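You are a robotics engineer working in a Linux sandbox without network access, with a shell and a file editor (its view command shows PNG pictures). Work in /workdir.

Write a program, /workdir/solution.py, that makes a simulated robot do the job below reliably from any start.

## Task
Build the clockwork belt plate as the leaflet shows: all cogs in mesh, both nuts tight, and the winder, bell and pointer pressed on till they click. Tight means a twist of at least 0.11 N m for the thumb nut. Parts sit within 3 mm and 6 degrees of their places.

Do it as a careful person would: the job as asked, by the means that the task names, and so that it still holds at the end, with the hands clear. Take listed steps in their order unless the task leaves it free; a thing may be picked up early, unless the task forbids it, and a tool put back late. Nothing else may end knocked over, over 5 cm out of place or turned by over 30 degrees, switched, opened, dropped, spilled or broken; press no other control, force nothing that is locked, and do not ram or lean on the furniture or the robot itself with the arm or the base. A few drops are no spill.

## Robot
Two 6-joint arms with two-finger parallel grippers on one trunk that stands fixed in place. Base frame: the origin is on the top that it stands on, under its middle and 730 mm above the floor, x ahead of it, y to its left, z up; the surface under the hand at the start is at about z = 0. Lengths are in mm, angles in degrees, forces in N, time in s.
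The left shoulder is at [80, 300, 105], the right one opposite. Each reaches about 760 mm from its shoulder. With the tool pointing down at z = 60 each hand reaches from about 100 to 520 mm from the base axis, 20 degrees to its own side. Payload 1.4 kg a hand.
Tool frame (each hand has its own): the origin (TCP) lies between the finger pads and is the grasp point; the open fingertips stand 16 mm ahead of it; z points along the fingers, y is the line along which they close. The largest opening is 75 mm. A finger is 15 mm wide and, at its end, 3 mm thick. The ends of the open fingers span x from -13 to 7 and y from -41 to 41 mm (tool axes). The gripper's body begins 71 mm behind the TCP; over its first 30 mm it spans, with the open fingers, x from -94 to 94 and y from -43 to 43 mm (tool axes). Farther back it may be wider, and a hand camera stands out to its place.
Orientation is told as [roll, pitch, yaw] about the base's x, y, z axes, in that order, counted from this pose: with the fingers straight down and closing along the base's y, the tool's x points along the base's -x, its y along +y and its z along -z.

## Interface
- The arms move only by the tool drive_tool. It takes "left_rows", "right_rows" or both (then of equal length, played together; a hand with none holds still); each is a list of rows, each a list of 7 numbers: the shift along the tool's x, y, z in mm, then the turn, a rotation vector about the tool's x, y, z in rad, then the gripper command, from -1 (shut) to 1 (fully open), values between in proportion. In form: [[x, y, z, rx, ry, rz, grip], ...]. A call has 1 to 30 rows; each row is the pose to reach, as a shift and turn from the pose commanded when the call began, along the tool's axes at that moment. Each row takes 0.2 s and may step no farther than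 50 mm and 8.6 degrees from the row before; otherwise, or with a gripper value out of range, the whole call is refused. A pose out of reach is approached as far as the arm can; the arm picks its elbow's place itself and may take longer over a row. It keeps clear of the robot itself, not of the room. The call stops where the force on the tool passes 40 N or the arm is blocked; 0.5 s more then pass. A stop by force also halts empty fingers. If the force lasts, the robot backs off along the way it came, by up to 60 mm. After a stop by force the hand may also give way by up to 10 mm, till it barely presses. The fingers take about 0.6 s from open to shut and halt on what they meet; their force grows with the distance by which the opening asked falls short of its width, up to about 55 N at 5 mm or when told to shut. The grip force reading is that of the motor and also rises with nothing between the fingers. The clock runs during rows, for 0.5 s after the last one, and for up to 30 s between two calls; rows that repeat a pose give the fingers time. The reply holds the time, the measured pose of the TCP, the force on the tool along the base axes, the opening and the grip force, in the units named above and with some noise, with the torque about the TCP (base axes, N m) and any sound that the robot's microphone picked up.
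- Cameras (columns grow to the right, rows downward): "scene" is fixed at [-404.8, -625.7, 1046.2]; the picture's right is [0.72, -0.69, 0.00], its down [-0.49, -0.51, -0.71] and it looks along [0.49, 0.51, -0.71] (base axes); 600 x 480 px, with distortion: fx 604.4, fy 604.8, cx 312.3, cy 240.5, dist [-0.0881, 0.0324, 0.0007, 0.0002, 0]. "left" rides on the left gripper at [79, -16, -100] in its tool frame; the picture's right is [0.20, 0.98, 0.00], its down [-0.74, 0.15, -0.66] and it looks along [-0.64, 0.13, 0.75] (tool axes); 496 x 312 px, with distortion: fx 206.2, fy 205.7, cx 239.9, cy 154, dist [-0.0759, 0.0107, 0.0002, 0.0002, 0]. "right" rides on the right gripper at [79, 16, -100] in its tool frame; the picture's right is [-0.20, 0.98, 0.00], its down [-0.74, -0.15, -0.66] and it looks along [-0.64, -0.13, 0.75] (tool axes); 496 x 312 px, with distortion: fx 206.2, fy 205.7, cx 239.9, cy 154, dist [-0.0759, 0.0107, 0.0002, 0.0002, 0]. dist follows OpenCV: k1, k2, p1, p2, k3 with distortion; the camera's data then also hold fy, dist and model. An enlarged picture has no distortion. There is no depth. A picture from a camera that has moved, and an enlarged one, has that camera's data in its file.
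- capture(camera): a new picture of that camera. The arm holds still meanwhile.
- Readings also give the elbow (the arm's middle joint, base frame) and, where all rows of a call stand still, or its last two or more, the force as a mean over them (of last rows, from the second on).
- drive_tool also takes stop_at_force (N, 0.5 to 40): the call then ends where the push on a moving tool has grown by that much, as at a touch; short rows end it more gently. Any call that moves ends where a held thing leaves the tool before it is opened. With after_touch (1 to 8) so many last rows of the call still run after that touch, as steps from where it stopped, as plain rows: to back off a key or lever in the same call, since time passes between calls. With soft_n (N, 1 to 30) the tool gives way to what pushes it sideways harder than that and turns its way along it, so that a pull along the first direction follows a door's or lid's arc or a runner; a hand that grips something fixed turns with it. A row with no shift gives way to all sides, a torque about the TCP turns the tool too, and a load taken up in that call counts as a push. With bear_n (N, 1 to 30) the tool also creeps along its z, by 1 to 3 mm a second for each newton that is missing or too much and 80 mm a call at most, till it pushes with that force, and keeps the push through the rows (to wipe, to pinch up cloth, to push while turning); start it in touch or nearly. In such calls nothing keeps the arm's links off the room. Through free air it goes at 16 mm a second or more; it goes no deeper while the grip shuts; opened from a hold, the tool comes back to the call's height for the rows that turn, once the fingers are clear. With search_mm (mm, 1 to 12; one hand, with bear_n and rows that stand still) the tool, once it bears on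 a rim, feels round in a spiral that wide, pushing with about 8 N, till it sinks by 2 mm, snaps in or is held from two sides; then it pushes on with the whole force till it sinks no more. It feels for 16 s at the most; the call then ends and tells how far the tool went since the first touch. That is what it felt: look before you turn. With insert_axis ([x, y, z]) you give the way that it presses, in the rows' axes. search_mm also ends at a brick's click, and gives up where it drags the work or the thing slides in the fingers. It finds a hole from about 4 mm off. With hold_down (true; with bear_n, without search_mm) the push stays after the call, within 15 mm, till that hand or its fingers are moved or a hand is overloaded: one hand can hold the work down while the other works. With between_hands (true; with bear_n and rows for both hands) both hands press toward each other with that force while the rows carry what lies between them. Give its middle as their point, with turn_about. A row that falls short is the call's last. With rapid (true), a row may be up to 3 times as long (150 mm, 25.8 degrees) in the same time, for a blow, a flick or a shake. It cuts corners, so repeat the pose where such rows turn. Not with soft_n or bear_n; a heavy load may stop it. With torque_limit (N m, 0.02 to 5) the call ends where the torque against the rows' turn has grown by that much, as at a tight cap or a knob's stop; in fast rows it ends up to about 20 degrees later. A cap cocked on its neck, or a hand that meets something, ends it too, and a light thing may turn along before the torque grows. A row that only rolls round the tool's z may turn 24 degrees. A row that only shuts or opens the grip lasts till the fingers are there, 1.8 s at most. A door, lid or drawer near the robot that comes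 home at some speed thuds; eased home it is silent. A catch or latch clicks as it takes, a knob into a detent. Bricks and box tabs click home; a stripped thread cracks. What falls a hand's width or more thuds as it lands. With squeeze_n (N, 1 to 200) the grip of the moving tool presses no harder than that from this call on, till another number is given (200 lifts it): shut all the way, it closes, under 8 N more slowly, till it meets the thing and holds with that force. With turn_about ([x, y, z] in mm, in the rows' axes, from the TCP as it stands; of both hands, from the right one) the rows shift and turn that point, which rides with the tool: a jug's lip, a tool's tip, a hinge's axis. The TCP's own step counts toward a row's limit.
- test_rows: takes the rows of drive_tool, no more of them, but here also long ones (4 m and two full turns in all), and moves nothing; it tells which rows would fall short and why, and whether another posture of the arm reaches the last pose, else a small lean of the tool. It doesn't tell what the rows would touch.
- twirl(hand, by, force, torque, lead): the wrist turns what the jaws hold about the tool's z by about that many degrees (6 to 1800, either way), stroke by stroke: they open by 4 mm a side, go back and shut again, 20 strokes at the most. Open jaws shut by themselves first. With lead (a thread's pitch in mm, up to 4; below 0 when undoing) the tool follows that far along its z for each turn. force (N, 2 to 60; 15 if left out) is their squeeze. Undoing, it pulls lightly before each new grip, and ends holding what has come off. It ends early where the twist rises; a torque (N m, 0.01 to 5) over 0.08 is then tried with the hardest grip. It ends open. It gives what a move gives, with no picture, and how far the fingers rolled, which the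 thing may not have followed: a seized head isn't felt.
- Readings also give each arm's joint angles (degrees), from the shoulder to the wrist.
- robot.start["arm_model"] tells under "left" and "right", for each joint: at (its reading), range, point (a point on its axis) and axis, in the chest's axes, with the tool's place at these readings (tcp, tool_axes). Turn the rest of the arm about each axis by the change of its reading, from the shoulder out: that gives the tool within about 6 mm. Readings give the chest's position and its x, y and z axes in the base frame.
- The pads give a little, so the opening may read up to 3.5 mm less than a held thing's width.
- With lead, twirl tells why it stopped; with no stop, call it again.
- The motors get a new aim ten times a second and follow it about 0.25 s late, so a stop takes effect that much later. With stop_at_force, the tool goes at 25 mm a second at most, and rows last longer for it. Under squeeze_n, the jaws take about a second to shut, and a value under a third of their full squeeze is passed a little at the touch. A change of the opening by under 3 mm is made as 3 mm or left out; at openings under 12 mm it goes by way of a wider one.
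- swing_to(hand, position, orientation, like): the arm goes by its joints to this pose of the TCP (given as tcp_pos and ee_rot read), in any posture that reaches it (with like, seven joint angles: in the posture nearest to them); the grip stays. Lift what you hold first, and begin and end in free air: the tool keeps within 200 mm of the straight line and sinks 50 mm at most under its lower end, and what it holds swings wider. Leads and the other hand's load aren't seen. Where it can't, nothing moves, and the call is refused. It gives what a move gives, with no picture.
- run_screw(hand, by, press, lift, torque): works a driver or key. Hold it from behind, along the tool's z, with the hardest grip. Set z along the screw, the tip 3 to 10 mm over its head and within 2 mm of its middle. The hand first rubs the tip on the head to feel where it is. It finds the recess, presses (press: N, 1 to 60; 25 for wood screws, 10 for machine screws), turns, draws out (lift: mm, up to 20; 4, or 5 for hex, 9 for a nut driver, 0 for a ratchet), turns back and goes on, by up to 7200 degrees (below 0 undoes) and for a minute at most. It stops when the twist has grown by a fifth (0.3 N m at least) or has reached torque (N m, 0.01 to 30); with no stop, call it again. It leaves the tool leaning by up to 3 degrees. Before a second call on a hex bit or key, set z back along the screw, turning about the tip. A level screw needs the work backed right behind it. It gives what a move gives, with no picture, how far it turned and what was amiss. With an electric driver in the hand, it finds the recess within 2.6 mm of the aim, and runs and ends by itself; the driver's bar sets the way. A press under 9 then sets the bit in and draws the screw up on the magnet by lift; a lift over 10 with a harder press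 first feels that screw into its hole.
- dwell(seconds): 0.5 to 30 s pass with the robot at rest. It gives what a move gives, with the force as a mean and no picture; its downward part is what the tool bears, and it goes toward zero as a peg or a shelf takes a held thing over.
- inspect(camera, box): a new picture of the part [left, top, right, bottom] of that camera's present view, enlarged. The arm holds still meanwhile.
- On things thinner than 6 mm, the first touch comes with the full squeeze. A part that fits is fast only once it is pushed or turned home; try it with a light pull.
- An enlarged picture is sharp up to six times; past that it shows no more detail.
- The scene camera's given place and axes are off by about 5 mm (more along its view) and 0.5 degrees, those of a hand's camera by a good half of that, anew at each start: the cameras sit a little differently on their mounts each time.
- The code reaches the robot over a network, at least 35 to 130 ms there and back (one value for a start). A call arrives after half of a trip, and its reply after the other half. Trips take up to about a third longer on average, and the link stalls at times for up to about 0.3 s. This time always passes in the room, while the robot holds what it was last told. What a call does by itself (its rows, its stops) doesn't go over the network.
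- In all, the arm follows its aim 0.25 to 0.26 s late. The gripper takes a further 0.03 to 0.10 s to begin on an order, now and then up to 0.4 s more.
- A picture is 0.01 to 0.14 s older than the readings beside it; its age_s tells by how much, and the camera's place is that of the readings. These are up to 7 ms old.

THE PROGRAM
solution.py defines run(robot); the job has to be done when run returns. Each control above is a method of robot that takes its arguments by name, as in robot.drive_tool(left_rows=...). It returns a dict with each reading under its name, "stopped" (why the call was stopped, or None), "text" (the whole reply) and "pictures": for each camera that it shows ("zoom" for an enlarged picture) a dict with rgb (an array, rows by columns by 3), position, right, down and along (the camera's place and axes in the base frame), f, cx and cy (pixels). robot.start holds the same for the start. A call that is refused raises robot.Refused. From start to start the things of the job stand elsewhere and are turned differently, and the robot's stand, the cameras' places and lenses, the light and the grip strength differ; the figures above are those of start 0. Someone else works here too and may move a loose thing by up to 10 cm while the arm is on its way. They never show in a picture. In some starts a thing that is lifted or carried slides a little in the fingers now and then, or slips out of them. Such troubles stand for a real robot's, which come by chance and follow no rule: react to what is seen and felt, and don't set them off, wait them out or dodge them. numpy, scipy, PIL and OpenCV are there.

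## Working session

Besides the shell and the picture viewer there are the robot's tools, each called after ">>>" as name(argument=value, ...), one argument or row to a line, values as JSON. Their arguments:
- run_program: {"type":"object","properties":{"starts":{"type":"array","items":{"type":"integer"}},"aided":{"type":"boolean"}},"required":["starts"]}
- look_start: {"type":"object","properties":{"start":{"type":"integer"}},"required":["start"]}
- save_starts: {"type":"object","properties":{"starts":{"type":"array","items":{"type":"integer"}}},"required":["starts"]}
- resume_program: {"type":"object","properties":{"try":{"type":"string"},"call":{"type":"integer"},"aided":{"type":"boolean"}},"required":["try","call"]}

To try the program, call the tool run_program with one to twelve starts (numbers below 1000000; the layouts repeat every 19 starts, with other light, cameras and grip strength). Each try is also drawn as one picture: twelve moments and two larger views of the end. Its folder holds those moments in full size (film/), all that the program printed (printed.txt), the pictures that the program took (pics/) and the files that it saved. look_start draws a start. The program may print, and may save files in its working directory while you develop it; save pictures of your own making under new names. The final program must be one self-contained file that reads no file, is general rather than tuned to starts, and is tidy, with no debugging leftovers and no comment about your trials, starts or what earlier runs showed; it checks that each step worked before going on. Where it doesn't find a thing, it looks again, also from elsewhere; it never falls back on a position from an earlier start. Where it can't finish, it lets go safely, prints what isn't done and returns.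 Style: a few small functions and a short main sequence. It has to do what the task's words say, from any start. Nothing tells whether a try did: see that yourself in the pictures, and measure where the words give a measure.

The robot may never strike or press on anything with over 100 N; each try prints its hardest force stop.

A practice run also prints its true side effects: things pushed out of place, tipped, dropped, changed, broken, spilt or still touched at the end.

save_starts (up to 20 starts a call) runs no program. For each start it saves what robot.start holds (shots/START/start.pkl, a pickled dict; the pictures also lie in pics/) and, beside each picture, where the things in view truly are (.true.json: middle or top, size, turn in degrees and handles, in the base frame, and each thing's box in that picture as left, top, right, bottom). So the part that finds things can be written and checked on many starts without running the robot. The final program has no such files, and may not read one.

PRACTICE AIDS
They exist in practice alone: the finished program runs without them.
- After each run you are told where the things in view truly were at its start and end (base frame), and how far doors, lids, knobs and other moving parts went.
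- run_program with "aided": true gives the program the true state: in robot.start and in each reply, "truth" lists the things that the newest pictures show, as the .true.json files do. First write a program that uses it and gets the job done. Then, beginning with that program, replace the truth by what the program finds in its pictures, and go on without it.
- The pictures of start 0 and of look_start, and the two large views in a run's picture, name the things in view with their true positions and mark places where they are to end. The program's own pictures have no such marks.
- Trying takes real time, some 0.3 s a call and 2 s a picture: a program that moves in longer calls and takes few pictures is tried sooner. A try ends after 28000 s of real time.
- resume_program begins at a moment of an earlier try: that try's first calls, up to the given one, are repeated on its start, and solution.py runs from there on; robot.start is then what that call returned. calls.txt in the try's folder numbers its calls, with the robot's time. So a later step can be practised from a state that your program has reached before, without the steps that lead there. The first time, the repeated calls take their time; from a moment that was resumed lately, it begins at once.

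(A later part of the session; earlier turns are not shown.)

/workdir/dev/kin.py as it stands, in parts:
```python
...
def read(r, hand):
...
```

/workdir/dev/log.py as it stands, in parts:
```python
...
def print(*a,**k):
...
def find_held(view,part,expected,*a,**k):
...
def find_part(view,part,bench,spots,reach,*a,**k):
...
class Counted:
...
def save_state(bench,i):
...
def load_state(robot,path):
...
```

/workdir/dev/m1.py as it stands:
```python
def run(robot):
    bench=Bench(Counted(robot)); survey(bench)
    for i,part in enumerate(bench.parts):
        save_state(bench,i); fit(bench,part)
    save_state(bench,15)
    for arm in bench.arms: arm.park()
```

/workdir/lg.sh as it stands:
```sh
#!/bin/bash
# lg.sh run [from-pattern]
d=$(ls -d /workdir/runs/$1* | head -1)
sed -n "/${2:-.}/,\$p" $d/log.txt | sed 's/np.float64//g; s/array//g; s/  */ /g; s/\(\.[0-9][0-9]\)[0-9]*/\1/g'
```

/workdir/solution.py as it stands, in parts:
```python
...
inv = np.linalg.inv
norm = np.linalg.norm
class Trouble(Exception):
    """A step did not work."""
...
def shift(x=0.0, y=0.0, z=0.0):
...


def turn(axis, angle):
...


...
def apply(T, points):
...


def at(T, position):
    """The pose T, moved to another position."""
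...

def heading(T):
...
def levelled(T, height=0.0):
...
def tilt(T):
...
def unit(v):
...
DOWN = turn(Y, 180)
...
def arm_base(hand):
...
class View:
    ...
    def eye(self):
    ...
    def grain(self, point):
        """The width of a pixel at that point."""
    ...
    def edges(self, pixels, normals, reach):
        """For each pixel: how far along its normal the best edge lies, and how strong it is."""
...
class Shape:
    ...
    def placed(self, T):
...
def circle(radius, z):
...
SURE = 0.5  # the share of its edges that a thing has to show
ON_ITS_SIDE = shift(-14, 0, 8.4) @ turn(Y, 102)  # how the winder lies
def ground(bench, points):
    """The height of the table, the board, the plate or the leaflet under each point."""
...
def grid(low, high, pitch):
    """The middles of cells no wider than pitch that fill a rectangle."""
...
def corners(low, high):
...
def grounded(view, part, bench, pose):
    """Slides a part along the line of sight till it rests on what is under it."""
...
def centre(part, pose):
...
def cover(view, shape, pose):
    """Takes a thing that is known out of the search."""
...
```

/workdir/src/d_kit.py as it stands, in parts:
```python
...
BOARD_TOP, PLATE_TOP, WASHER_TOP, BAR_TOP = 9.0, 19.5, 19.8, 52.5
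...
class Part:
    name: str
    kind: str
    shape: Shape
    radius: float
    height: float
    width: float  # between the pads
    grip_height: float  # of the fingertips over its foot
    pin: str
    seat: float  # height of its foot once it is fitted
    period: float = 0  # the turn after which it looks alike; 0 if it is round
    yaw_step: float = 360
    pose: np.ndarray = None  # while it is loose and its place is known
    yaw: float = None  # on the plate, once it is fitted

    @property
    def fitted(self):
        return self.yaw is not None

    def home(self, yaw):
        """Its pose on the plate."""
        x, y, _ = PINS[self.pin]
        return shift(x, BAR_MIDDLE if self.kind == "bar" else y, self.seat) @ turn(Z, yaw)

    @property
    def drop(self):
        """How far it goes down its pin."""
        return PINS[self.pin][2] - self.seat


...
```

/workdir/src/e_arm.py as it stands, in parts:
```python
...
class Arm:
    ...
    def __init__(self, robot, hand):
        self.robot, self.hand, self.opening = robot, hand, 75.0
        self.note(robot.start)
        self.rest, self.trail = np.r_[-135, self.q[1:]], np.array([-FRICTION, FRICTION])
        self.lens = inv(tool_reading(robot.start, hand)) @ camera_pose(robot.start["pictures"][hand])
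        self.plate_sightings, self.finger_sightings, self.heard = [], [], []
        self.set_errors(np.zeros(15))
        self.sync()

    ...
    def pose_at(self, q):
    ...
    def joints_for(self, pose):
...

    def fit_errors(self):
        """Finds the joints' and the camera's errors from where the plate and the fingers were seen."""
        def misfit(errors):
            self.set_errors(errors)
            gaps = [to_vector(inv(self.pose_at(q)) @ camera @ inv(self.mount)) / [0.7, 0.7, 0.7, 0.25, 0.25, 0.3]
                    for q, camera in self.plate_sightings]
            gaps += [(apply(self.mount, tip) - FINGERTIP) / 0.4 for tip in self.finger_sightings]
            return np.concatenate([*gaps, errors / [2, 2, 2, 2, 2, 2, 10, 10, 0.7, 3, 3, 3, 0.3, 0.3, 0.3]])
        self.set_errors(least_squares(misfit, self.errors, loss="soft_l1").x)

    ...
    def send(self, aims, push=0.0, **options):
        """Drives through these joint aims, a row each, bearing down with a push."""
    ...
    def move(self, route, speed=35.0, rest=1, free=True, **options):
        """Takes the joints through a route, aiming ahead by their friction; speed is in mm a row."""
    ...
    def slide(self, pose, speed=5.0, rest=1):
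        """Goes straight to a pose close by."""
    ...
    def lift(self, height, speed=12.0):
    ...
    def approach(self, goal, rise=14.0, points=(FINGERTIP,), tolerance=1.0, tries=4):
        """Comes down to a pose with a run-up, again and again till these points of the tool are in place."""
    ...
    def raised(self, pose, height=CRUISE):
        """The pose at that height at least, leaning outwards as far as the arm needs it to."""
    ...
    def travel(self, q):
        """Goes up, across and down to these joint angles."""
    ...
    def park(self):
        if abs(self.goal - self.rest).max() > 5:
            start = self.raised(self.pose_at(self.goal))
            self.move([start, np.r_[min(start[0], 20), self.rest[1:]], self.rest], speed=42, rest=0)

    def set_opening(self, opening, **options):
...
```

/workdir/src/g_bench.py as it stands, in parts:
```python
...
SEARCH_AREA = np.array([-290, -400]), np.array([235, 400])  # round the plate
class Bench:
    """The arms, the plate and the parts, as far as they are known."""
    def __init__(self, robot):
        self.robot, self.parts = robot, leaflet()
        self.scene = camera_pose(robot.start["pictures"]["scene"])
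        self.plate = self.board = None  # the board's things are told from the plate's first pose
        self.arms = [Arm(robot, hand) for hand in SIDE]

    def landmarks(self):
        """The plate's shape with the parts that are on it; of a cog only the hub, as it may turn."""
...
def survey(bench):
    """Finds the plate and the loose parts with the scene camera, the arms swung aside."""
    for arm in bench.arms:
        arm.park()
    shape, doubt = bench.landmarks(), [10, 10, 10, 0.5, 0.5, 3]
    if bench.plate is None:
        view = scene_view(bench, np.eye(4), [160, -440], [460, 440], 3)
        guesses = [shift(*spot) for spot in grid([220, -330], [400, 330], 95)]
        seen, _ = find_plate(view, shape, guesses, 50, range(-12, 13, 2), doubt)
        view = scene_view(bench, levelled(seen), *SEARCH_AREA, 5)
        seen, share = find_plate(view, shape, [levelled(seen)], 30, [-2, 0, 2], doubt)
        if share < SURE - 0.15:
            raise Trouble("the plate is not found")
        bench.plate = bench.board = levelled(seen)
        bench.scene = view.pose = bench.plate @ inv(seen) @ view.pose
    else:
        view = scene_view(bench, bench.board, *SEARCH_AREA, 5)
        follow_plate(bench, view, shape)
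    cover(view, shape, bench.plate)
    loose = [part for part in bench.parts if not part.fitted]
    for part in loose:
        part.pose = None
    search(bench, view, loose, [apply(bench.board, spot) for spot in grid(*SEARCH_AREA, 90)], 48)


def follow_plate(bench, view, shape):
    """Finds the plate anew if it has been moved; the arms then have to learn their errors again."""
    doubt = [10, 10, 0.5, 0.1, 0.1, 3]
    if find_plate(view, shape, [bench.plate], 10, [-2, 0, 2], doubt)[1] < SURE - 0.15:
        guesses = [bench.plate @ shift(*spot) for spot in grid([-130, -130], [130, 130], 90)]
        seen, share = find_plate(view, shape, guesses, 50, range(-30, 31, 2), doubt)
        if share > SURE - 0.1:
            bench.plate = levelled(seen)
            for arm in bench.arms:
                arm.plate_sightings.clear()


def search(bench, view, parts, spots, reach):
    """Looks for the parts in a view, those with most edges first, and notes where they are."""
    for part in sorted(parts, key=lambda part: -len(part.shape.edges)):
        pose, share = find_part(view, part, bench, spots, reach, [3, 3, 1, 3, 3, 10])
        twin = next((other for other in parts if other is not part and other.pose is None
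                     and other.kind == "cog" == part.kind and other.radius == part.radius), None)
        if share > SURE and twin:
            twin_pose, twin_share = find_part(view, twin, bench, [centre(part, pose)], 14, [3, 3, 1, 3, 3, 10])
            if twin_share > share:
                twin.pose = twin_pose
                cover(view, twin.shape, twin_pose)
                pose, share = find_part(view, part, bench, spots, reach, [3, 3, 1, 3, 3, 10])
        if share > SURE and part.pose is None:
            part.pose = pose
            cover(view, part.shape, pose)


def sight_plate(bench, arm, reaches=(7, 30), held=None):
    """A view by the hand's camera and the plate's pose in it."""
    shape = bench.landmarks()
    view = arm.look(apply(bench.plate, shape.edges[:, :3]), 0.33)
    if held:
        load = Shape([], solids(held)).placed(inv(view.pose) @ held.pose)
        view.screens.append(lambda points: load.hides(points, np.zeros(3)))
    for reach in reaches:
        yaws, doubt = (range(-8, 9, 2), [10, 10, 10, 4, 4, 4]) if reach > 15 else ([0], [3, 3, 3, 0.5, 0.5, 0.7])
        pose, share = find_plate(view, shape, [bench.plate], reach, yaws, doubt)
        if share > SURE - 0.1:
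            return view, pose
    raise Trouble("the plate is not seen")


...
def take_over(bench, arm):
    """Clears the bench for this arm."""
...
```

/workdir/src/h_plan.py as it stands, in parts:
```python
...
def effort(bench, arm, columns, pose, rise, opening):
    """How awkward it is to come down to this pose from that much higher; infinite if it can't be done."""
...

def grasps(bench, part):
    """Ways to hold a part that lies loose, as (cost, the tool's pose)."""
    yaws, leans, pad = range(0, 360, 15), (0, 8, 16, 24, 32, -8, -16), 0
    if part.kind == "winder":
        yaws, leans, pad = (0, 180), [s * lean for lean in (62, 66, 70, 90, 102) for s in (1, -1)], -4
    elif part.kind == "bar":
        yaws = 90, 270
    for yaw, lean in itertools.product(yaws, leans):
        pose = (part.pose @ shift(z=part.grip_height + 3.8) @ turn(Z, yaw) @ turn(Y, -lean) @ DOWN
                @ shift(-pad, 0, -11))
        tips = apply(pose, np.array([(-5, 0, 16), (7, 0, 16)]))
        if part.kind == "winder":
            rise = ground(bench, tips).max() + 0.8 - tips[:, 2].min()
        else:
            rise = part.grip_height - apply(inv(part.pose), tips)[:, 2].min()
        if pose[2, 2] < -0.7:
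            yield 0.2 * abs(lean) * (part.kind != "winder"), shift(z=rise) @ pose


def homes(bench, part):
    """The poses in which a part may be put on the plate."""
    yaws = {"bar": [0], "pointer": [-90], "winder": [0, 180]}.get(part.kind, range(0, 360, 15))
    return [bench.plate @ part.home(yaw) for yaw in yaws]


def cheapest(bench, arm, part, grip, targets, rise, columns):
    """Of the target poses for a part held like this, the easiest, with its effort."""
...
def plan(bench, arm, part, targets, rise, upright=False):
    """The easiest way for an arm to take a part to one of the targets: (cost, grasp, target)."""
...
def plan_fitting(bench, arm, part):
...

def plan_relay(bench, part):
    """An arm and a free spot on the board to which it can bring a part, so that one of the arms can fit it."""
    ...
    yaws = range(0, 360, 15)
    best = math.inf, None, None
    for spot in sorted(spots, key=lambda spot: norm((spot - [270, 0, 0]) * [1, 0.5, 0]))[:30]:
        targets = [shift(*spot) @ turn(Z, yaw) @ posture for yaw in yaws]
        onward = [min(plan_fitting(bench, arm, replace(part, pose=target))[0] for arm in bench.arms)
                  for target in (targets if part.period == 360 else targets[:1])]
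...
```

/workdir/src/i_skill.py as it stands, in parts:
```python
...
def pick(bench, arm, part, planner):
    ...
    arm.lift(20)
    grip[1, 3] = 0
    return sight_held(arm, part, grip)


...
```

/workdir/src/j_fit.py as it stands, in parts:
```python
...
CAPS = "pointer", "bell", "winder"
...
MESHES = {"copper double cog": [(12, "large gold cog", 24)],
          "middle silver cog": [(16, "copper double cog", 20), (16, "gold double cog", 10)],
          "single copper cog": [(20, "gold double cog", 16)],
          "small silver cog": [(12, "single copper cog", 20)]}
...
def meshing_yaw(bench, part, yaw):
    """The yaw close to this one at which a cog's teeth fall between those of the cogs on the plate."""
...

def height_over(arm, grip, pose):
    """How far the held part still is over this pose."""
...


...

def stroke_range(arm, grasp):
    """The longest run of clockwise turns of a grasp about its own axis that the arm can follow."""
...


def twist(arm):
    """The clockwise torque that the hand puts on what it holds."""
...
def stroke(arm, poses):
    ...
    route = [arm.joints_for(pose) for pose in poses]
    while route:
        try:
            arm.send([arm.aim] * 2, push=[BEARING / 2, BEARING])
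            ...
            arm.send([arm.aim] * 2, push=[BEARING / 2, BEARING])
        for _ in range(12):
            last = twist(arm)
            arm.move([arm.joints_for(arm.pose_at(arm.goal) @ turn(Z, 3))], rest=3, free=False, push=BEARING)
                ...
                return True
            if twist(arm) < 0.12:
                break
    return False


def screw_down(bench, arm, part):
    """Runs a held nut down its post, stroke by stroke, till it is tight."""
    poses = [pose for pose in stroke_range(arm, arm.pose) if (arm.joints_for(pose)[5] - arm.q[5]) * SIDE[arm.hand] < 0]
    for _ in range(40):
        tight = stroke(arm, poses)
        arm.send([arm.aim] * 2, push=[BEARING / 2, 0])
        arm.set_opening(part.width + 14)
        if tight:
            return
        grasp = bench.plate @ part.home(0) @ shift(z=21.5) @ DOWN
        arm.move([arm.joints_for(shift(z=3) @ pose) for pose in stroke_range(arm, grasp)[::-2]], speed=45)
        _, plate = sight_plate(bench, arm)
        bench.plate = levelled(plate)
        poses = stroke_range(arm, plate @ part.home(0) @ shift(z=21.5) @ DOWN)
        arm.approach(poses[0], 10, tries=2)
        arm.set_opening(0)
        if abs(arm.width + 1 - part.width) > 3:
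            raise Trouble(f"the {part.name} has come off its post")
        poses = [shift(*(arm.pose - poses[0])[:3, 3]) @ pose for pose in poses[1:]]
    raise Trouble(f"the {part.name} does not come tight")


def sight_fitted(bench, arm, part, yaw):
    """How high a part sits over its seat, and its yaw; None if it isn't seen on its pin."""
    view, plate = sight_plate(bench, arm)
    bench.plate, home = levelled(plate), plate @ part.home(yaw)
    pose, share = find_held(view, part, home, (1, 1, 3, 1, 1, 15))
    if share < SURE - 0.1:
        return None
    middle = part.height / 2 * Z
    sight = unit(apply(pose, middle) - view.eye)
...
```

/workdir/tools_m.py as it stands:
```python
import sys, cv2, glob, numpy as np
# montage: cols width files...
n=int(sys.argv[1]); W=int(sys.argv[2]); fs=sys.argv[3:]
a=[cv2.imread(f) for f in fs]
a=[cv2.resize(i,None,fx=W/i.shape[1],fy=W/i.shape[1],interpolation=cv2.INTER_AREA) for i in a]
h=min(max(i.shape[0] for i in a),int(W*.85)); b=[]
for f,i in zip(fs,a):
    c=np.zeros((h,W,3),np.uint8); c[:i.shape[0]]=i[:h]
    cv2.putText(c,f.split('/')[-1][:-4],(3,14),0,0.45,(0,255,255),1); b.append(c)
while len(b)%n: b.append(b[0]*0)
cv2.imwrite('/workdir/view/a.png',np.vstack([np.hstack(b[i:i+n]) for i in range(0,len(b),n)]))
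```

```bash
cd /workdir && python3 - <<'E'
def sub(f,a,b,n=1):
    s=open(f).read(); assert a in s,(f,a); open(f,'w').write(s.replace(a,b) if n==0 else s.replace(a,b,n))
def cut(f,a,b,new):
    s=open(f).read(); i=s.index(a); j=s.index(b,i) if b else len(s); open(f,'w').write(s[:i]+new+s[j:])
sub('src/d_kit.py','''    yaw: float = None  # on the plate, once it is fitted
''','''    yaw: float = None  # on the plate, once it is fitted
    setbacks: int = 0
''')
sub('src/g_bench.py','''        self.plate = self.board = None  # the board's things are told from the plate's first pose
''','''        self.plate = self.board = None  # the board's things are told from the plate's first pose
        self.missed = []  # (name, spot) for each part that a close look did not find
''')
cut('src/g_bench.py','''    loose = [part for part in bench.parts if not part.fitted]''','def follow_plate','''    search(bench, view, [part for part in bench.parts if not part.fitted],
           [apply(bench.board, spot) for spot in grid(*SEARCH_AREA, 90)], bench.missed)


''')
cut('src/g_bench.py','def search(','def sight_plate','''def search(bench, view, parts, spots, missed=()):
    """Looks for the parts in a view, those with most edges first, and notes where they are."""
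    waiting, doubt = sorted(parts, key=lambda part: -len(part.shape.edges)), [3, 3, 1, 3, 3, 10]
    while waiting:
        part = waiting.pop(0)
        pose, share = find_part(view, part, bench, spots, 48, doubt)
        if share < SURE:
            continue
        options = [(share, part, pose)]
        for twin in waiting:  # a double cog looks much like the single one of its size
            if twin.kind == "cog" == part.kind and twin.radius == part.radius:
                twin_pose, twin_share = find_part(view, twin, bench, [centre(part, pose)], 14, doubt)
                options.append((twin_share, twin, twin_pose))
        _, found, pose = max(options, key=lambda option: option[0])
        cover(view, found.shape, pose)
        if any(name == found.name and norm(spot - pose[:3, 3]) < 12 for name, spot in missed):
            waiting.insert(0, part)
            continue
        found.pose = pose
        if found is not part:
            waiting[waiting.index(found)] = part


''')
open('src/i_skill.py','w').write('''# ---------------------------------------------------------------- looking closely

def outline_points(part, pose, margin=4.0):
    points = part.shape.edges[:, :3]
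    return apply(pose, (points[::5, None] + corners([-margin] * 3, [margin] * 3) * 0.6).reshape(-1, 3))


def lookout(bench, arm, spot, columns):
    """The effort and the joint angles for a look down at a spot."""
    x, y, _ = spot - arm_base(arm.hand)
    poses = [shift(*spot[:2]) @ turn(Z, math.degrees(math.atan2(y, x)) + yaw) @ DOWN for yaw in (0, 45, -45, 90, -90)]
    return min(((effort(bench, arm, columns, arm.pose_at(q), 0, 75) + 0.01 * math.hypot(x, y), q)
                for q in map(arm.raised, poses)), key=lambda option: option[0])


def sweep(bench, part):
    """Looks for a part with the hands' cameras, first where the scene camera sees worst."""
    columns = bench.columns(part)
    starts = [spot for name, spot in bench.missed if name == part.name] or [arm_base("left")]
    spots = [apply(bench.board, spot) for spot in grid(*SEARCH_AREA, 135)]
    for spot in sorted(spots, key=lambda spot: norm(spot - starts[-1])):
        cost, q, arm = min(((*lookout(bench, arm, spot, columns), arm) for arm in bench.arms),
                           key=lambda option: option[0] + 4 * option[2].parked)
        if cost == math.inf:
            continue
        take_over(bench, arm)
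        arm.opening = 75.0
        arm.travel(q)
        view = arm.look(spot + corners([-130, -130, 0], [130, 130, 30]), 0.5)
        cover(view, bench.landmarks(), bench.plate)
        for other in bench.parts:
            if other.pose is not None and view.grain(other.pose[:3, 3]) > 0.1:
                cover(view, other.shape, other.pose)
        search(bench, view, [other for other in bench.parts if other.pose is None and not other.fitted],
               [spot + near for near in grid([-130, -130], [130, 130], 90)])
        if part.pose is not None:
            return


def sight_loose(bench, arm, part):
    """Looks closely at a loose part and notes its pose; False if it isn't there."""
    view = arm.look(outline_points(part, part.pose, 20), 0.3)
    pose, share = find_part(view, part, bench, [centre(part, part.pose)], 22, [3, 3, 2, 2, 2, 10])
    if share < SURE or abs(pose[2, 3] - grounded(view, part, bench, pose)[2, 3]) > 6:
        return False
    part.pose = levelled(pose, pose[2, 3]) if tilt(pose) < 5 else pose
    return True


def sight_held(arm, part):
    """Sees anew how a part sits in the hand."""
    expected = arm.pose @ arm.grip
    view = arm.look(outline_points(part, expected), 0.3 if part.kind == "bar" else max(0.12, part.radius / 120))
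    pose, share = find_held(view, part, expected, pitch_axis=arm.pose[:3, 1])
    if share < SURE - 0.1:
        raise Trouble(f"the {part.name} is not seen in the hand")
    arm.grip = inv(arm.pose) @ pose


def sight_on_pin(bench, arm, part, yaw):
    """The home of a part as the arm sees it and how high the part sits over it, or None."""
    view, plate = sight_plate(bench, arm)
    bench.plate, home = levelled(plate), plate @ part.home(yaw)
    pose, share = find_held(view, part, home, (1, 1, 3, 1, 1, 15))
    if share < SURE - 0.1:
        return None
    middle = part.height / 2 * Z
    sight = unit(apply(pose, middle) - view.eye)
    (height, _), miss, *_ = np.linalg.lstsq(np.column_stack([Z, -sight]), view.eye - apply(home, middle))
    print("  check", share, height, miss, tilt(inv(home) @ pose), heading(inv(plate) @ pose))
    return (plate @ part.home(heading(inv(plate) @ pose)), height) if miss < 5 else None


# ---------------------------------------------------------------- picking and putting

def close_on(arm, part, pose):
    """Shuts the fingers on a part that is at this pose."""
    grip = inv(arm.pose) @ pose
    arm.set_opening(0)
    if abs(arm.width + 1.5 - part.width) > 3.5:
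        arm.set_opening(part.width + 14)
        raise Trouble(f"the fingers missed the {part.name}")
    grip[1, 3] *= part.kind == "bar" and 0
    arm.grip = grip


def pick(bench, arm, part, planner):
    """Takes a loose part the way the planner finds best."""
    take_over(bench, arm)
    arm.opening = 75.0
    for attempt in range(3):
        grasp = planner()[1]
        if grasp is None:
            raise Trouble(f"there is no way to take the {part.name}")
        hover = arm.raised(grasp, grasp[2, 3] + 35)
        if attempt and abs(hover - arm.q).max() < 8:
            break
        arm.travel(hover)
        if not sight_loose(bench, arm, part):
            bench.missed.append((part.name, part.pose[:3, 3]))
            part.pose = None
            raise Trouble(f"the {part.name} is not where it was")
    arm.opening = part.width + 14
    arm.approach(grasp, rise=20, tolerance=1.2, tries=3)
    pose, part.pose = part.pose, None
    close_on(arm, part, pose)
    arm.lift(20)
    sight_held(arm, part)


def let_go(arm, part, height=25):
    arm.set_opening(part.width + 7)
    arm.grip = None
    arm.lift(height)


def put_down(bench, arm, part, targets):
    cost, target = cheapest(bench, arm, part, arm.grip, targets, 22, bench.columns(part))
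    if cost == math.inf:
        raise Trouble(f"there is no place for the {part.name}")
    goal = target @ inv(arm.grip)
    arm.travel(arm.joints_for(shift(z=20) @ goal))
    arm.slide(shift(z=-2.5) @ goal)
    let_go(arm, part)
    part.pose = target


def fetch(bench, part):
    """Gives an arm that holds the part in a way that suits its pin; it may have to be put elsewhere first."""
    for _ in range(3):
        cost, arm = min(((plan_fitting(bench, arm, part)[0] + 4 * arm.parked, arm) for arm in bench.arms),
                        key=lambda option: option[0])
        print(part.name, part.pose[:3, 3], arm.hand, cost)
        if cost < 29:
            pick(bench, arm, part, lambda: plan_fitting(bench, arm, part))
            return arm
        arm, targets = plan_relay(bench, part)
        pick(bench, arm, part, lambda: plan(bench, arm, part, targets, 22))
        put_down(bench, arm, part, targets)
    raise Trouble(f"the {part.name} stays out of reach")
''')
sub('src/i_skill.py','''    grip[1, 3] *= part.kind == "bar" and 0
''','''    grip[1, 3] = 0
''')
sub('src/e_arm.py','''        self.plate_sightings, self.finger_sightings, self.heard = [], [], []
''','''        self.plate_sightings, self.finger_sightings = [], []
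        self.grip = None  # the pose of what it holds, in the tool's frame
''')
sub('src/e_arm.py','''    def fit_errors(self):''','''    @property
    def parked(self):
        return abs(self.goal - self.rest).max() < 5

    def fit_errors(self):''')
sub('src/e_arm.py','if abs(self.goal - self.rest).max() > 5:','if not self.parked:')
sub('src/g_bench.py','''placed(inv(view.pose) @ held.pose)''','''placed(inv(arm.mount) @ arm.grip)''')
cut('src/h_plan.py','def grasps','def homes','''def grasps(bench, part):
    """Ways to hold a part, as (cost, the tool's pose); after a setback other ones come first."""
    yaws, leans, pad = range(0, 360, 15), (0, 8, 16, 24, 32, -8, -16), 0
    lying = tilt(part.pose) > 60
    if part.kind == "winder":
        yaws = 0, 180
    elif part.kind == "bar":
        yaws = 90, 270
    if lying:
        leans, pad = [s * lean for lean in (62, 66, 70, 90, 102) for s in (1, -1)], -4
    chance = np.random.default_rng(part.setbacks)
    for yaw, lean in itertools.product(yaws, leans):
        pose = (part.pose @ shift(z=part.grip_height + 3.8) @ turn(Z, yaw) @ turn(Y, -lean) @ DOWN
                @ shift(-pad, 0, -11))
        tips = apply(pose, np.array([(-5, 0, 16), (7, 0, 16)]))
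        if lying:
            rise = ground(bench, tips).max() + 0.8 - tips[:, 2].min()
        else:
            rise = part.grip_height - apply(inv(part.pose), tips)[:, 2].min()
        if pose[2, 2] < -0.7:
            yield 0.2 * abs(lean) * (not lying) + chance.uniform(0, min(6, 3 * part.setbacks)), shift(z=rise) @ pose


''')
cut('src/h_plan.py','def plan_relay','    best = math.inf, None, None\n    for spot','''def free_places(bench, part):
    """For each free spot on the board, the nearest to the robot first, the poses in which a part may lie there."""
    columns, posture = bench.columns(part), ON_ITS_SIDE if part.kind == "winder" else np.eye(4)
    spots = [apply(bench.board, spot) + BOARD_TOP * Z for spot in grid([-85, -330], [130, 330], 30)]
    spots = [spot for spot in spots
             if (norm(columns[:, :2] - spot[:2], axis=1) - columns[:, 2]).min() > part.radius + 14
             and (ground(bench, spot + circle(part.radius + 12, 0)[:, :3]) == BOARD_TOP).all()]
    return [[shift(*spot) @ turn(Z, yaw) @ posture for yaw in range(0, 360, 15)]
            for spot in sorted(spots, key=lambda spot: norm((spot - [270, 0, 0]) * [1, 0.5, 0]))[:30]]


def plan_relay(bench, part):
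    """An arm and the poses in which it may put a part down, so that one of the arms can then fit it."""
''')
sub('src/h_plan.py','''    for spot in sorted(spots, key=lambda spot: norm((spot - [270, 0, 0]) * [1, 0.5, 0]))[:30]:
        targets = [shift(*spot) @ turn(Z, yaw) @ posture for yaw in yaws]
''','''    for targets in free_places(bench, part):
''')
cut('src/j_fit.py','def height_over','def stroke_range','''def height_over(arm, pose):
    """How far the held part still is over this pose."""
    return (arm.pose @ arm.grip)[2, 3] - pose[2, 3]


def thread_on(bench, arm, part):
    """Carries a held part over its pin and starts it on it; gives its home as the arm sees it."""
    _, home = cheapest(bench, arm, part, arm.grip, homes(bench, part), part.drop + 17, bench.columns(part))
    yaw = meshing_yaw(bench, part, heading(inv(bench.plate) @ home))
    goal = bench.plate @ part.home(yaw) @ inv(arm.grip)
    arm.travel(arm.joints_for(shift(z=part.drop + 17) @ goal))
    arm.approach(shift(z=part.drop + 8) @ goal, 10, tries=1)
    for _ in range(5):
        before = arm.grip
        sight_held(arm, part)
        _, plate = sight_plate(bench, arm, held=part)
        bench.plate = levelled(plate)
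        yaw = meshing_yaw(bench, part, yaw + heading(inv(before) @ arm.grip) * (part.kind == "cog"))
        home = plate @ part.home(yaw)
        goal = shift(z=part.drop) @ home @ inv(arm.grip)
        holes = [apply(arm.grip, y * Y) for y in ((-76, 76) if part.kind == "bar" else (0,))]
        arm.approach(shift(z=3) @ goal, 12, holes, 0.6, 6)
        print("  aim", apply(arm.pose, np.array(holes)) - apply(goal, np.array(holes)))
        arm.slide(shift(z=-6) @ goal, speed=3)
        print("  depth", part.drop - height_over(arm, home), (arm.pose @ arm.grip - home)[:2, 3])
        if part.drop - height_over(arm, home) > (1.5 if part.kind in CAPS else 2.5):
            return home
        arm.lift(13)
    raise Trouble(f"the {part.name} does not go on its pin")


def seat(bench, arm, part, home):
    """Lowers a part to its seat; a cog that lands on teeth is lifted and turned a little."""
    pitch = 360 / MESHES[part.name][0][0] if part.name in MESHES else 0
    for step in (0, 0.2, -0.2, 0.4, -0.4, 0.1, -0.1, 0.3, -0.3, 0.5) if pitch else (0, 0):
        goal = home @ turn(Z, step * pitch) @ inv(arm.grip)
        if step:
            arm.slide(at(arm.pose_at(arm.goal), goal[:3, 3] + 8.5 * Z), rest=0)
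            arm.slide(shift(z=8.5) @ goal, rest=0)
        arm.slide(shift(z=-1.5) @ goal, speed=4)
        print("  seat", step, height_over(arm, home), arm.reply[arm.hand + "_force"])
        if height_over(arm, home) < 3:
            return True
    return False


def press(bench, arm, part, home):
    """Pushes a cap down, harder and harder; True if it clicks."""
    if tilt(arm.grip) < 140:  # held from the side, it can't be pushed hard
        return False
    for force in 4, 8, 12, 16, 20, 25, 30:
        arm.send([arm.aim] * 3, push=[force - 2, force, force])
        print("  press", force, height_over(arm, home), (arm.pose @ arm.grip - home)[:2, 3], arm.reply[arm.hand + "_force"])
        clicked = "click" in arm.reply["text"]
        if clicked:
            break
    arm.send([arm.aim] * 3, push=[force * 2 / 3, force / 3, 0])
    return clicked


''')
sub('src/j_fit.py','''    while route:
        try:''','''    for _ in range(12):
        try:''')
sub('src/j_fit.py','''            if twist(arm) < 0.12:
                break
    return False''','''            if twist(arm) < 0.12:
                break
        if not route:
            break
    return False''')
sub('src/j_fit.py','def screw_down(bench, arm, part):','def screw_down(bench, arm, part, home):')
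sub('src/j_fit.py','''        arm.set_opening(part.width + 14)
        if tight:
            return
''','''        if tight:
            return True
        arm.set_opening(part.width + 14)
''')
sub('src/j_fit.py','''        arm.set_opening(0)
        if abs(arm.width + 1 - part.width) > 3:
            raise Trouble(f"the {part.name} has come off its post")
''','''        close_on(arm, part, plate @ part.home(0))
''')
cut('src/j_fit.py','''    raise Trouble(f"the {part.name} does not come tight")''',None,'''    return False


def take_on_pin(bench, arm, part, pose):
    """Grips a part anew that sits on its pin."""
    _, grasp, _ = plan(bench, arm, replace(part, pose=pose), [pose], 10, upright=part.kind == "nut")
    if grasp is None:
        raise Trouble(f"there is no way to take the {part.name} on its pin")
    arm.opening = part.width + 10
    arm.travel(arm.joints_for(shift(z=20) @ grasp))
    arm.approach(grasp, rise=18, tolerance=1.2, tries=3)
    close_on(arm, part, pose)


def fit(bench, part):
    """Brings a loose part to its pin and makes it fast, till it is both felt and seen to be so."""
    arm = fetch(bench, part)
    home = thread_on(bench, arm, part)
    finish = screw_down if part.kind == "nut" else press if part.kind in CAPS else seat
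    for _ in range(3):
        felt = finish(bench, arm, part, home)
        yaw = heading(inv(bench.plate) @ arm.pose @ arm.grip)
        let_go(arm, part, part.drop + 10)
        seen = sight_on_pin(bench, arm, part, yaw)
        if seen is None:
            raise Trouble(f"the {part.name} is not seen on its pin")
        home, height = seen
        if felt and height < 2.5:
            part.yaw = heading(inv(bench.plate) @ home)
            return
        take_on_pin(bench, arm, part, shift(z=height) @ home)
    raise Trouble(f"the {part.name} does not go home")
''')
open('src/k_main.py','w').write('''# ---------------------------------------------------------------- the job

def locate(bench, part):
    for look in survey, sweep, survey:
        if part.pose is None:
            survey(bench) if look is survey else sweep(bench, part)
    if part.pose is None:
        raise Trouble(f"the {part.name} is not found")


def free_hands(bench, part):
    """Puts down what a hand still holds, and lifts the open hands."""
    for arm in bench.arms:
        if arm.grip is not None and arm.opening == 0 and arm.width > 2:
            arm.slide(at(arm.pose, np.r_[arm.pose[:2, 3], max(arm.pose[2, 3], 100)]))
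            put_down(bench, arm, part, [pose for poses in free_places(bench, part) for pose in poses[::2]])
        elif not arm.parked:
            arm.grip = None
            arm.set_opening(max(arm.opening, arm.width + 7))
            arm.move([arm.raised(arm.pose)], speed=15)


def install(bench, part):
    for part.setbacks in range(7):
        try:
            free_hands(bench, part) if part.setbacks else None
            locate(bench, part)
            return fit(bench, part)
        except (Trouble, bench.robot.Refused) as trouble:
            print(f"Setback: {trouble}.")
    raise Trouble(f"the {part.name} could not be fitted")
''')
open('dev/m1.py','w').write('''def run(robot):
    bench=Bench(Counted(robot))
    for i,part in enumerate(bench.parts):
        save_state(bench,i); install(bench,part)
    save_state(bench,15)
    for arm in bench.arms: arm.park()
''')
open('dev/r.py','w').write('''def run(robot):
    bench,first=load_state(robot,'/workdir/runs/STATE')
    for i,part in list(enumerate(bench.parts))[first:LAST]:
        save_state(bench,i); install(bench,part)
    save_state(bench,LAST)
    for arm in bench.arms: arm.park()
''')
E
python3 build.py src/*.py dev/log.py dev/m1.py; cat > dev/undef.py <<'E'
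import dis,builtins,types
src=open('/workdir/solution.py').read(); code=compile(src,'s','exec'); g={}; exec(code,g); used=set()
def walk(c):
    for i in dis.get_instructions(c):
        if i.opname in('LOAD_GLOBAL','LOAD_NAME'):
            used.add(i.argval)
            if i.opname=='LOAD_GLOBAL' and i.argval not in g and not hasattr(builtins,i.argval): print('undefined',i.argval,c.co_name)
    for k in c.co_consts:
        if isinstance(k,types.CodeType): walk(k)
walk(code); print('unused',[k for k in g if k not in used and not k.startswith('__')])
E
python3 dev/undef.py
```

```text
unused ['wrap', 'load_state', 'truth', 'run']
```

>>> run_program(
  starts=[9],
)

```text
start 9: the program crashed; ended at 998 s after 581 calls; force stops 0; side effects: none; picture: runs/020_start9/film.png
truly, at the start (base frame, mm): belt plate middle [317.0, 150.0, 36.0], turned -90.0 degrees; large gold cog middle [345.0, -25.0, 18.0], turned 36.0 degrees; copper double cog middle [233.0, -39.0, 22.0], turned 47.0 degrees; middle silver cog middle [256.0, 341.0, 17.0], turned -35.0 degrees; gold double cog middle [345.0, 315.0, 22.0], turned 92.0 degrees; single copper cog middle [292.0, 454.0, 18.0], turned 45.0 degrees; small silver cog middle [375.0, -157.0, 18.0], turned 167.0 degrees; cream collar middle [424.0, 297.0, 14.0], turned -90.0 degrees; bridge bar middle [455.0, 150.0, 22.0], turned -90.0 degrees; black pillar middle [512.0, 399.0, 23.0], turned 172.0 degrees; black pillar middle [434.0, 40.0, 23.0], turned 2.0 degrees; thumb nut middle [502.0, 274.0, 16.0], turned 45.0 degrees; thumb nut middle [237.0, -155.0, 16.0], turned -1.0 degrees; butterfly winder middle [474.0, -101.0, 14.0], turned -143.0 degrees; silver bell middle [365.0, 474.0, 18.0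], turned 1.0 degrees; red pointer middle [495.0, 72.0, 16.0], turned 103.0 degrees
truly, at the end (base frame, mm): belt plate middle [315.0, 151.0, 36.0], turned -90.0 degrees; large gold cog middle [303.0, 204.0, 29.0], turned 61.0 degrees; copper double cog middle [348.0, 200.0, 33.0], turned 93.0 degrees; middle silver cog middle [348.0, 154.0, 38.0], turned -48.0 degrees; gold double cog middle [348.0, 121.0, 33.0], turned 60.0 degrees; single copper cog middle [304.0, 113.0, 29.0], turned -29.0 degrees; small silver cog middle [300.0, 73.0, 29.0], turned 170.0 degrees; cream collar middle [348.0, 154.0, 25.0], turned -118.0 degrees; bridge bar middle [348.0, 161.0, 49.0], turned -90.0 degrees; black pillar middle [348.0, 237.0, 33.0], turned 68.0 degrees; black pillar middle [348.0, 85.0, 33.0], turned 3.0 degrees; thumb nut middle [347.0, 237.0, 58.0], turned 3.0 degrees; thumb nut middle [237.0, -155.0, 16.0], turned -1.0 degrees; butterfly winder middle [474.0, -101.0, 14.0], turned -142.0 degrees; silver bell middle [365.0, 474.0, 18.0], turned 1.0 degrees; red pointer middle [495.0, 72.0, 16.0], turned 103.0 degrees
Traceback (most recent call last):
  File "solution.py", line 1536, in run
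    save_state(bench,i); install(bench,part)
                         ~~~~~~~^^^^^^^^^^^^
  File "solution.py", line 1450, in install
    raise Trouble(f"the {part.name} could not be fitted")
<run_path>.Trouble: the thumb nut could not be fitted
```

```bash
cd /workdir && ./lg.sh 020 | sed '/step 10/q' | grep -E "check|seat|step|!|Setb" | cut -c1-100;  ./lg.sh 020 "step 10" | grep -v "_plate" | cut -c1-130 | head -n 150
```

```text
== step 0 cream collar: call 2, 1 s
 seat 0 0.01 [1.6, -0.4, 5.7]
 check 0.68 0.43 [0.07] 1.41 -28.47
== step 1 large gold cog: call 75, 150 s
Setback: the large gold cog is not where it was.
 seat 0 0.34 [0.0, 0.3, 5.9]
 check 0.84 0.26 [0.01] 0.32 30.29
== step 2 copper double cog: call 126, 282 s
 seat 0 0.08 [1.5, 0.8, 3.4]
 check 0.82 0.27 [0.02] 0.30 56.77
== step 3 gold double cog: call 149, 368 s
 seat 0 -0.93 [1.4, 0.4, 2.9]
 check 0.77 -0.07 [0.03] 0.66 59.54
== step 4 middle silver cog: call 172, 480 s
 seat 0 -0.22 [0.2, -0.2, 1.0]
 check 0.75 -0.09 [0.09] 0.33 7.75
== step 5 single copper cog: call 191, 563 s
 seat 0 -0.02 [0.6, 0.6, 0.3]
 check 0.90 0.18 [0.] 0.28 -74.21
== step 6 small silver cog: call 215, 662 s
Setback: the small silver cog does not go on its pin.
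 seat 0 -0.72 [0.6, 0.9, 3.9]
 check 0.74 -0.45 [0.] 0.37 -26.53
== step 7 black pillar: call 296, 1105 s
 seat 0 -0.06 [-0.5, 0.2, 1.7]
 check 0.50 -0.40 [0.01] 0.37 -105.82
== step 8 black pillar: call 316, 1207 s
 seat 0 0.88 [-0.1, -0.2, 1.6]
 check 0.59 -0.41 [0.01] 0.14 0.15
== step 9 bridge bar: call 339, 1308 s
 seat 0 -0.90 [-0.5, -0.5, 2.4]
 check 0.77 -0.77 [0.41] 0.38 0.10
== step 10 thumb nut: call 361, 1396 s
== step 10 thumb nut: call 361, 1396 s
thumb nut [ 235.73 -151.58 8.59] left 3.73
 v085_loose_thumb_nut 0.84 (([ 235.9 , -153.28, 17.91]), 1.0)
Setback: the thumb nut is not where it was.
 scene butterfly winder 0.77 (([ 482.16, -108.78, 17.34]), 102.2)
 scene silver bell 0.71 (([358.6 , 477.64, 9.24]), 0.6)
 scene thumb nut 0.91 (([ 235.76, -151.62, 8.59]), 0.2)
 scene thumb nut 0.87 (([497.54, 279.44, 8.89]), 0.1)
 scene thumb nut 0.42 (([220.55, 523.3 , 4.34]), 14.1)
 scene red pointer 0.79 (([494.22, 70.42, 9.15]), 0.5)
thumb nut [497.54 279.44 8.89] left 6.96
 v087_loose_thumb_nut 0.87 (([499.76, 279.33, 8.75]), 0.5)
 v088_held_thumb_nut 0.76 [-0.32 0.25 0.9 0.46 -0.17 -0.92]
 v089_held_thumb_nut 0.63 [ 0.32 0.07 -0.37 0.31 -0.17 0.9 ]
 aim [[-0.16 -0.14 1.72]]
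 depth 6.07 [0.94 0.8 ]
 ! 408 drive_tool stopped in row 16 (left hand): the torque grew by the amount asked; the commanded pose is now the measured one [
 twist 0.06 [-0.03 -1.13 0.25 0.26 0.3 -0.42] -85.59
 twist 0.07 [ 0.83 -1.2 0.02 2.36 -1.16 -0.55] -99.10
 twist 0.03 [ 0.2 -0.69 0.07 -0.11 1.25 -0.57] -97.71
 twist 0.03 [ 0.17 -0.91 0.38 -0.33 1.46 -0.8 ] -97.45
 twist 0.02 [ 0.26 -0.58 0. -0.06 1.3 -0.35] -97.75
 twist 0.01 [ 0.1 -0.84 0.33 -0.38 1.33 -0.86] -97.39
 twist 0.05 [ 0.28 -0.71 0.41 -0.51 1.26 -0.64] -97.47
 twist 0.03 [ 0.21 -0.78 0.35 -0.32 0.95 -1.01] -96.89
 twist 0.09 [ 0.24 -0.53 0.02 -0.05 1.37 -0.56] -97.57
 twist 0.02 [ 0.26 -0.62 0.18 -0.19 1.23 -1.07] -96.94
 twist 0.04 [ 0.17 -0.49 0.12 -0.23 1.51 -0.6 ] -97.65
 ! 531 drive_tool stopped in row 25 (left hand): the torque grew by the amount asked; the commanded pose is now the measured one [
 twist 0.19 [ 0.35 -0.8 0.32 0.56 0.28 -1.89] -24.10
 twist 0.21 [ 0.37 -0.92 0.43 0.54 0.25 -2.28] -26.33
 twist 0.26 [ 0.44 -0.97 0.48 0.54 0.39 -2.32] -28.93
 twist 0.31 [ 0.44 -0.9 0.49 0.52 0.43 -2.43] -31.46
 twist 0.32 [ 0.52 -0.9 0.49 0.6 0.47 -2.66] -33.88
 v102_held_thumb_nut 0.67 [-0.38 0.18 -0.08 -0.09 -0.44 0.59]
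 check 0.67 -0.64 [0.] 0.45 -145.78
== step 11 thumb nut: call 543, 2969 s
thumb nut [497.54 279.52 8.82] left 0.47
 v103_loose_thumb_nut 0.11 (([510.53, 250.39, 9.01]), 2.2)
Setback: the thumb nut is not where it was.
 scene butterfly winder 0.77 (([ 482.11, -108.69, 17.16]), 102.2)
 scene silver bell 0.68 (([358.43, 477.6 , 9.26]), 0.7)
 scene thumb nut 0.91 (([ 235.58, -151.57, 8.64]), 0.2)
 scene thumb nut 0.43 (([220.35, 523.43, 4.31]), 13.7)
 scene red pointer 0.79 (([494.11, 70.5 , 9.14]), 0.6)
 v105_loose_thumb_nut 0.72 (([580.72, 292.85, 9. ]), 12.5)
thumb nut [580.72 292.85 9. ] left inf
Setback: no way to bring the thumb nut within reach.
thumb nut [580.72 292.85 9. ] left inf
Setback: no way to bring the thumb nut within reach.
thumb nut [580.72 292.85 9. ] left inf
Setback: no way to bring the thumb nut within reach.
thumb nut [580.72 292.85 9. ] left inf
Setback: no way to bring the thumb nut within reach.
thumb nut [580.72 292.85 9. ] left inf
Setback: no way to bring the thumb nut within reach.
thumb nut [580.72 292.85 9. ] left inf
Setback: no way to bring the thumb nut within reach.
```

```bash
cd /workdir; ./lg.sh 020 "step 6" | sed '/step 7/q' | cut -c1-130; sed -n '172,191p;440,462p' runs/020_start9/calls.txt | awk '{printf "%s %s %s; ", $1,$2,$4}'; ls runs/020_start9/v0{4[3-9],5[0-2]}*.jpg | xargs python3 tools_m.py 5 320
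```

```text
== step 6 small silver cog: call 215, 662 s
small silver cog [ 373.54 -152.9 8.85] left 5.13
 v048_loose_small_silver_cog 0.89 (([ 372.58, -159.08, 13.53]), 1.1)
 v049_held_small_silver_cog 0.76 [ 5.28 -6.12 3.61 1.01 -0.31 6.25]
 v050_held_small_silver_cog 0.67 [ 0.18 0.17 -0.2 0.14 -0.09 0.65]
 v051_plate 0.61 [315.46 151.12 0.34 -0.49 -0.21 0.26] 746
 aim [[-0.12 -0.21 3.48]]
 depth -0.82 [ 0.41 -0.42]
 v052_held_small_silver_cog 0.68 [ 0.12 0.03 -0.05 -0. 0.09 -0.15]
 v053_plate 0.60 [317.94 149.29 0.89 -0.87 -0.62 0.42] 749
 aim [[0.11 0.27 3.33]]
 depth -0.25 [ 0.86 -0.33]
 v054_held_small_silver_cog 0.69 [ 0. -0.04 0.02 -0.1 0.14 -0.05]
 v055_plate 0.60 [317.63 149.42 0.28 -0.81 -0.52 0.33] 759
 aim [[0.51 0.42 4.15]]
 depth -0.66 [0.99 0.1 ]
 v056_held_small_silver_cog 0.67 [-0.16 -0.02 0.04 0.17 -0.11 0.21]
 v057_plate 0.61 [316.77 150.55 0.89 -0.64 -0.37 0.29] 740
 aim [[ 0.35 -0.01 3.35]]
 depth -0.36 [ 0.93 -0.01]
 v058_held_small_silver_cog 0.67 [ 0.03 0.03 -0.01 -0.03 -0. 0.13]
 v059_plate 0.60 [317.34 149.82 1.41 -0.76 -0.57 0.41] 748
 aim [[-0. -0.35 3.94]]
 depth 0.21 [ 0.39 -0.6 ]
Setback: the small silver cog does not go on its pin.
small silver cog [ 245.75 -101.95 9. ] left 1.17
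 v060_loose_small_silver_cog 0.93 (([ 250.98, -104.21, 13.1 ]), 0.4)
 v061_loose_small_silver_cog 0.91 (([ 249.14, -103.32, 13.2 ]), 1.4)
 v062_held_small_silver_cog 0.78 [ 0.62 -0.33 0.72 -0.32 0.32 -0.53]
 v063_held_small_silver_cog 0.82 [-0.28 0.21 0.43 0.25 0.02 0.02]
 v064_plate 0.74 [313.86 151.98 0.99 -0.27 0.07 0.43] 798
 aim [[ 0.83 -0.52 4. ]]
 depth 4.47 [ 0.31 -0. ]
 seat 0 -0.72 [0.6, 0.9, 3.9]
 v065_plate 0.69 [316.27 150.99 1.41 -0.42 -0.3 0.39] 900
 v066_held_small_silver_cog 0.74 [-0.22 0.19 -0.06 0.02 0.38 0.52]
 check 0.74 -0.45 [0.] 0.37 -26.53
== step 7 black pillar: call 296, 1105 s
172 268.8 inspect; 173 273.0 drive_tool; 174 273.3 inspect; 175 275.8 drive_tool; 176 276.9 drive_tool; 177 278.1 drive_tool; 178 278.3 inspect; 179 282.2 drive_tool; 180 283.9 drive_tool; 181 284.2 inspect; 182 284.5 inspect; 183 284.6 inspect; 184 286.7 drive_tool; 185 288.9 drive_tool; 186 290.4 drive_tool; 187 292.4 drive_tool; 188 293.6 drive_tool; 189 294.9 drive_tool; 190 295.2 inspect; 191 295.2 inspect; 440 689.2 drive_tool; 441 695.8 drive_tool; 442 697.5 drive_tool; 443 697.8 inspect; 444 700.0 drive_tool; 445 702.0 drive_tool; 446 703.2 drive_tool; 447 704.1 drive_tool; 448 713.1 drive_tool; 449 715.3 drive_tool; 450 716.6 drive_tool; 451 717.6 drive_tool; 452 719.1 drive_tool; 453 725.9 drive_tool; 454 727.5 drive_tool; 455 727.7 inspect; 456 730.0 drive_tool; 457 732.0 drive_tool; 458 733.1 drive_tool; 459 734.1 drive_tool; 460 743.1 drive_tool; 461 745.0 drive_tool; 462 746.4 drive_tool; 
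```

View /workdir/view/a.png

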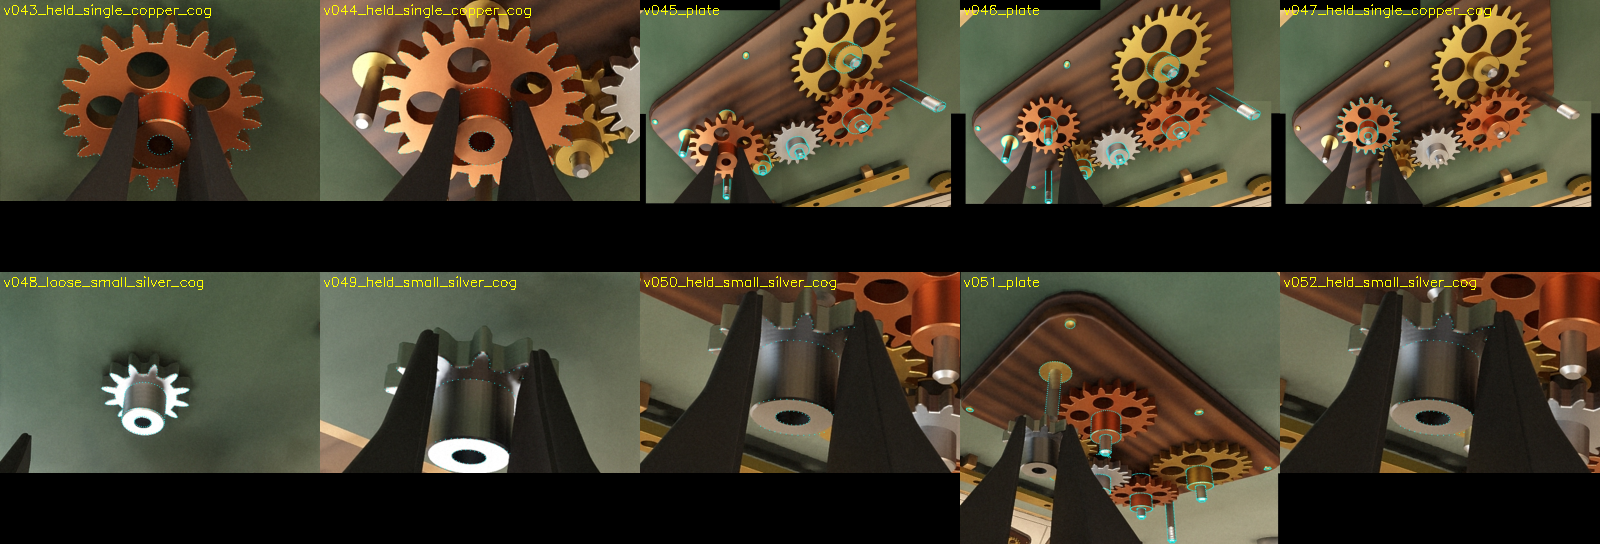

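```bash
cd /workdir/runs && ls -d */ | tr '\n' ' '; for d in 009_start0 009_start7; do ls -l --time-style=full-iso $d $d/pics | awk 'NR>1{print $7,$9}' | sort | sed -n '3p;$p'; done; cat 009_start0/printed.txt | head -5; nproc; ps aux --sort=-%cpu | head -5 | cut -c1-150
```

```text
002_start1/ 003_start8/ 004_start3/ 005_start8/ 006_start16/ 006_start6/ 006_start9/ 007_start9/ 008_start16/ 008_start9/ 009_start0/ 009_start7/ 010_start16/ 011_start16/ 012_start9/ 013_start9/ 014_start9/ 015_start9/ 016_start9/ 017_start9/ 018_start9/ 019_start9/ 020_start9/  
07:12:45.683857719 film
 
07:12:48.127857822 film
None out the tool's z of: [120.0, -120.0]
right joints allow a turn about the tool's z of: [120.0, -120.0]
chest position: [-0.1, 0.1, 105.0]
chest axes: [[1.0, 0.0, 0.0], [0.0, 1.0, 0.0], [0.0, 0.0, 1.0]]
(1881, 2372, 3) # Notes (deadline 06
2
USER       PID %CPU %MEM    VSZ   RSS TTY      STAT START   TIME COMMAND
root         1  0.2  0.3  64980 12912 ?        S<Ll 06:30   0:28 /process_api --firecracker-init --addr 0.0.0.0:2024 --max-ws-buffer-size 32768 --bloc
root      3236  0.1  0.0      0     0 ?        I    09:59   0:00 [kdamond.0]
root      2585  0.0  0.0      0     0 ?        I    07:56   0:00 [kworker/1:1-virtio_vsock]
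```

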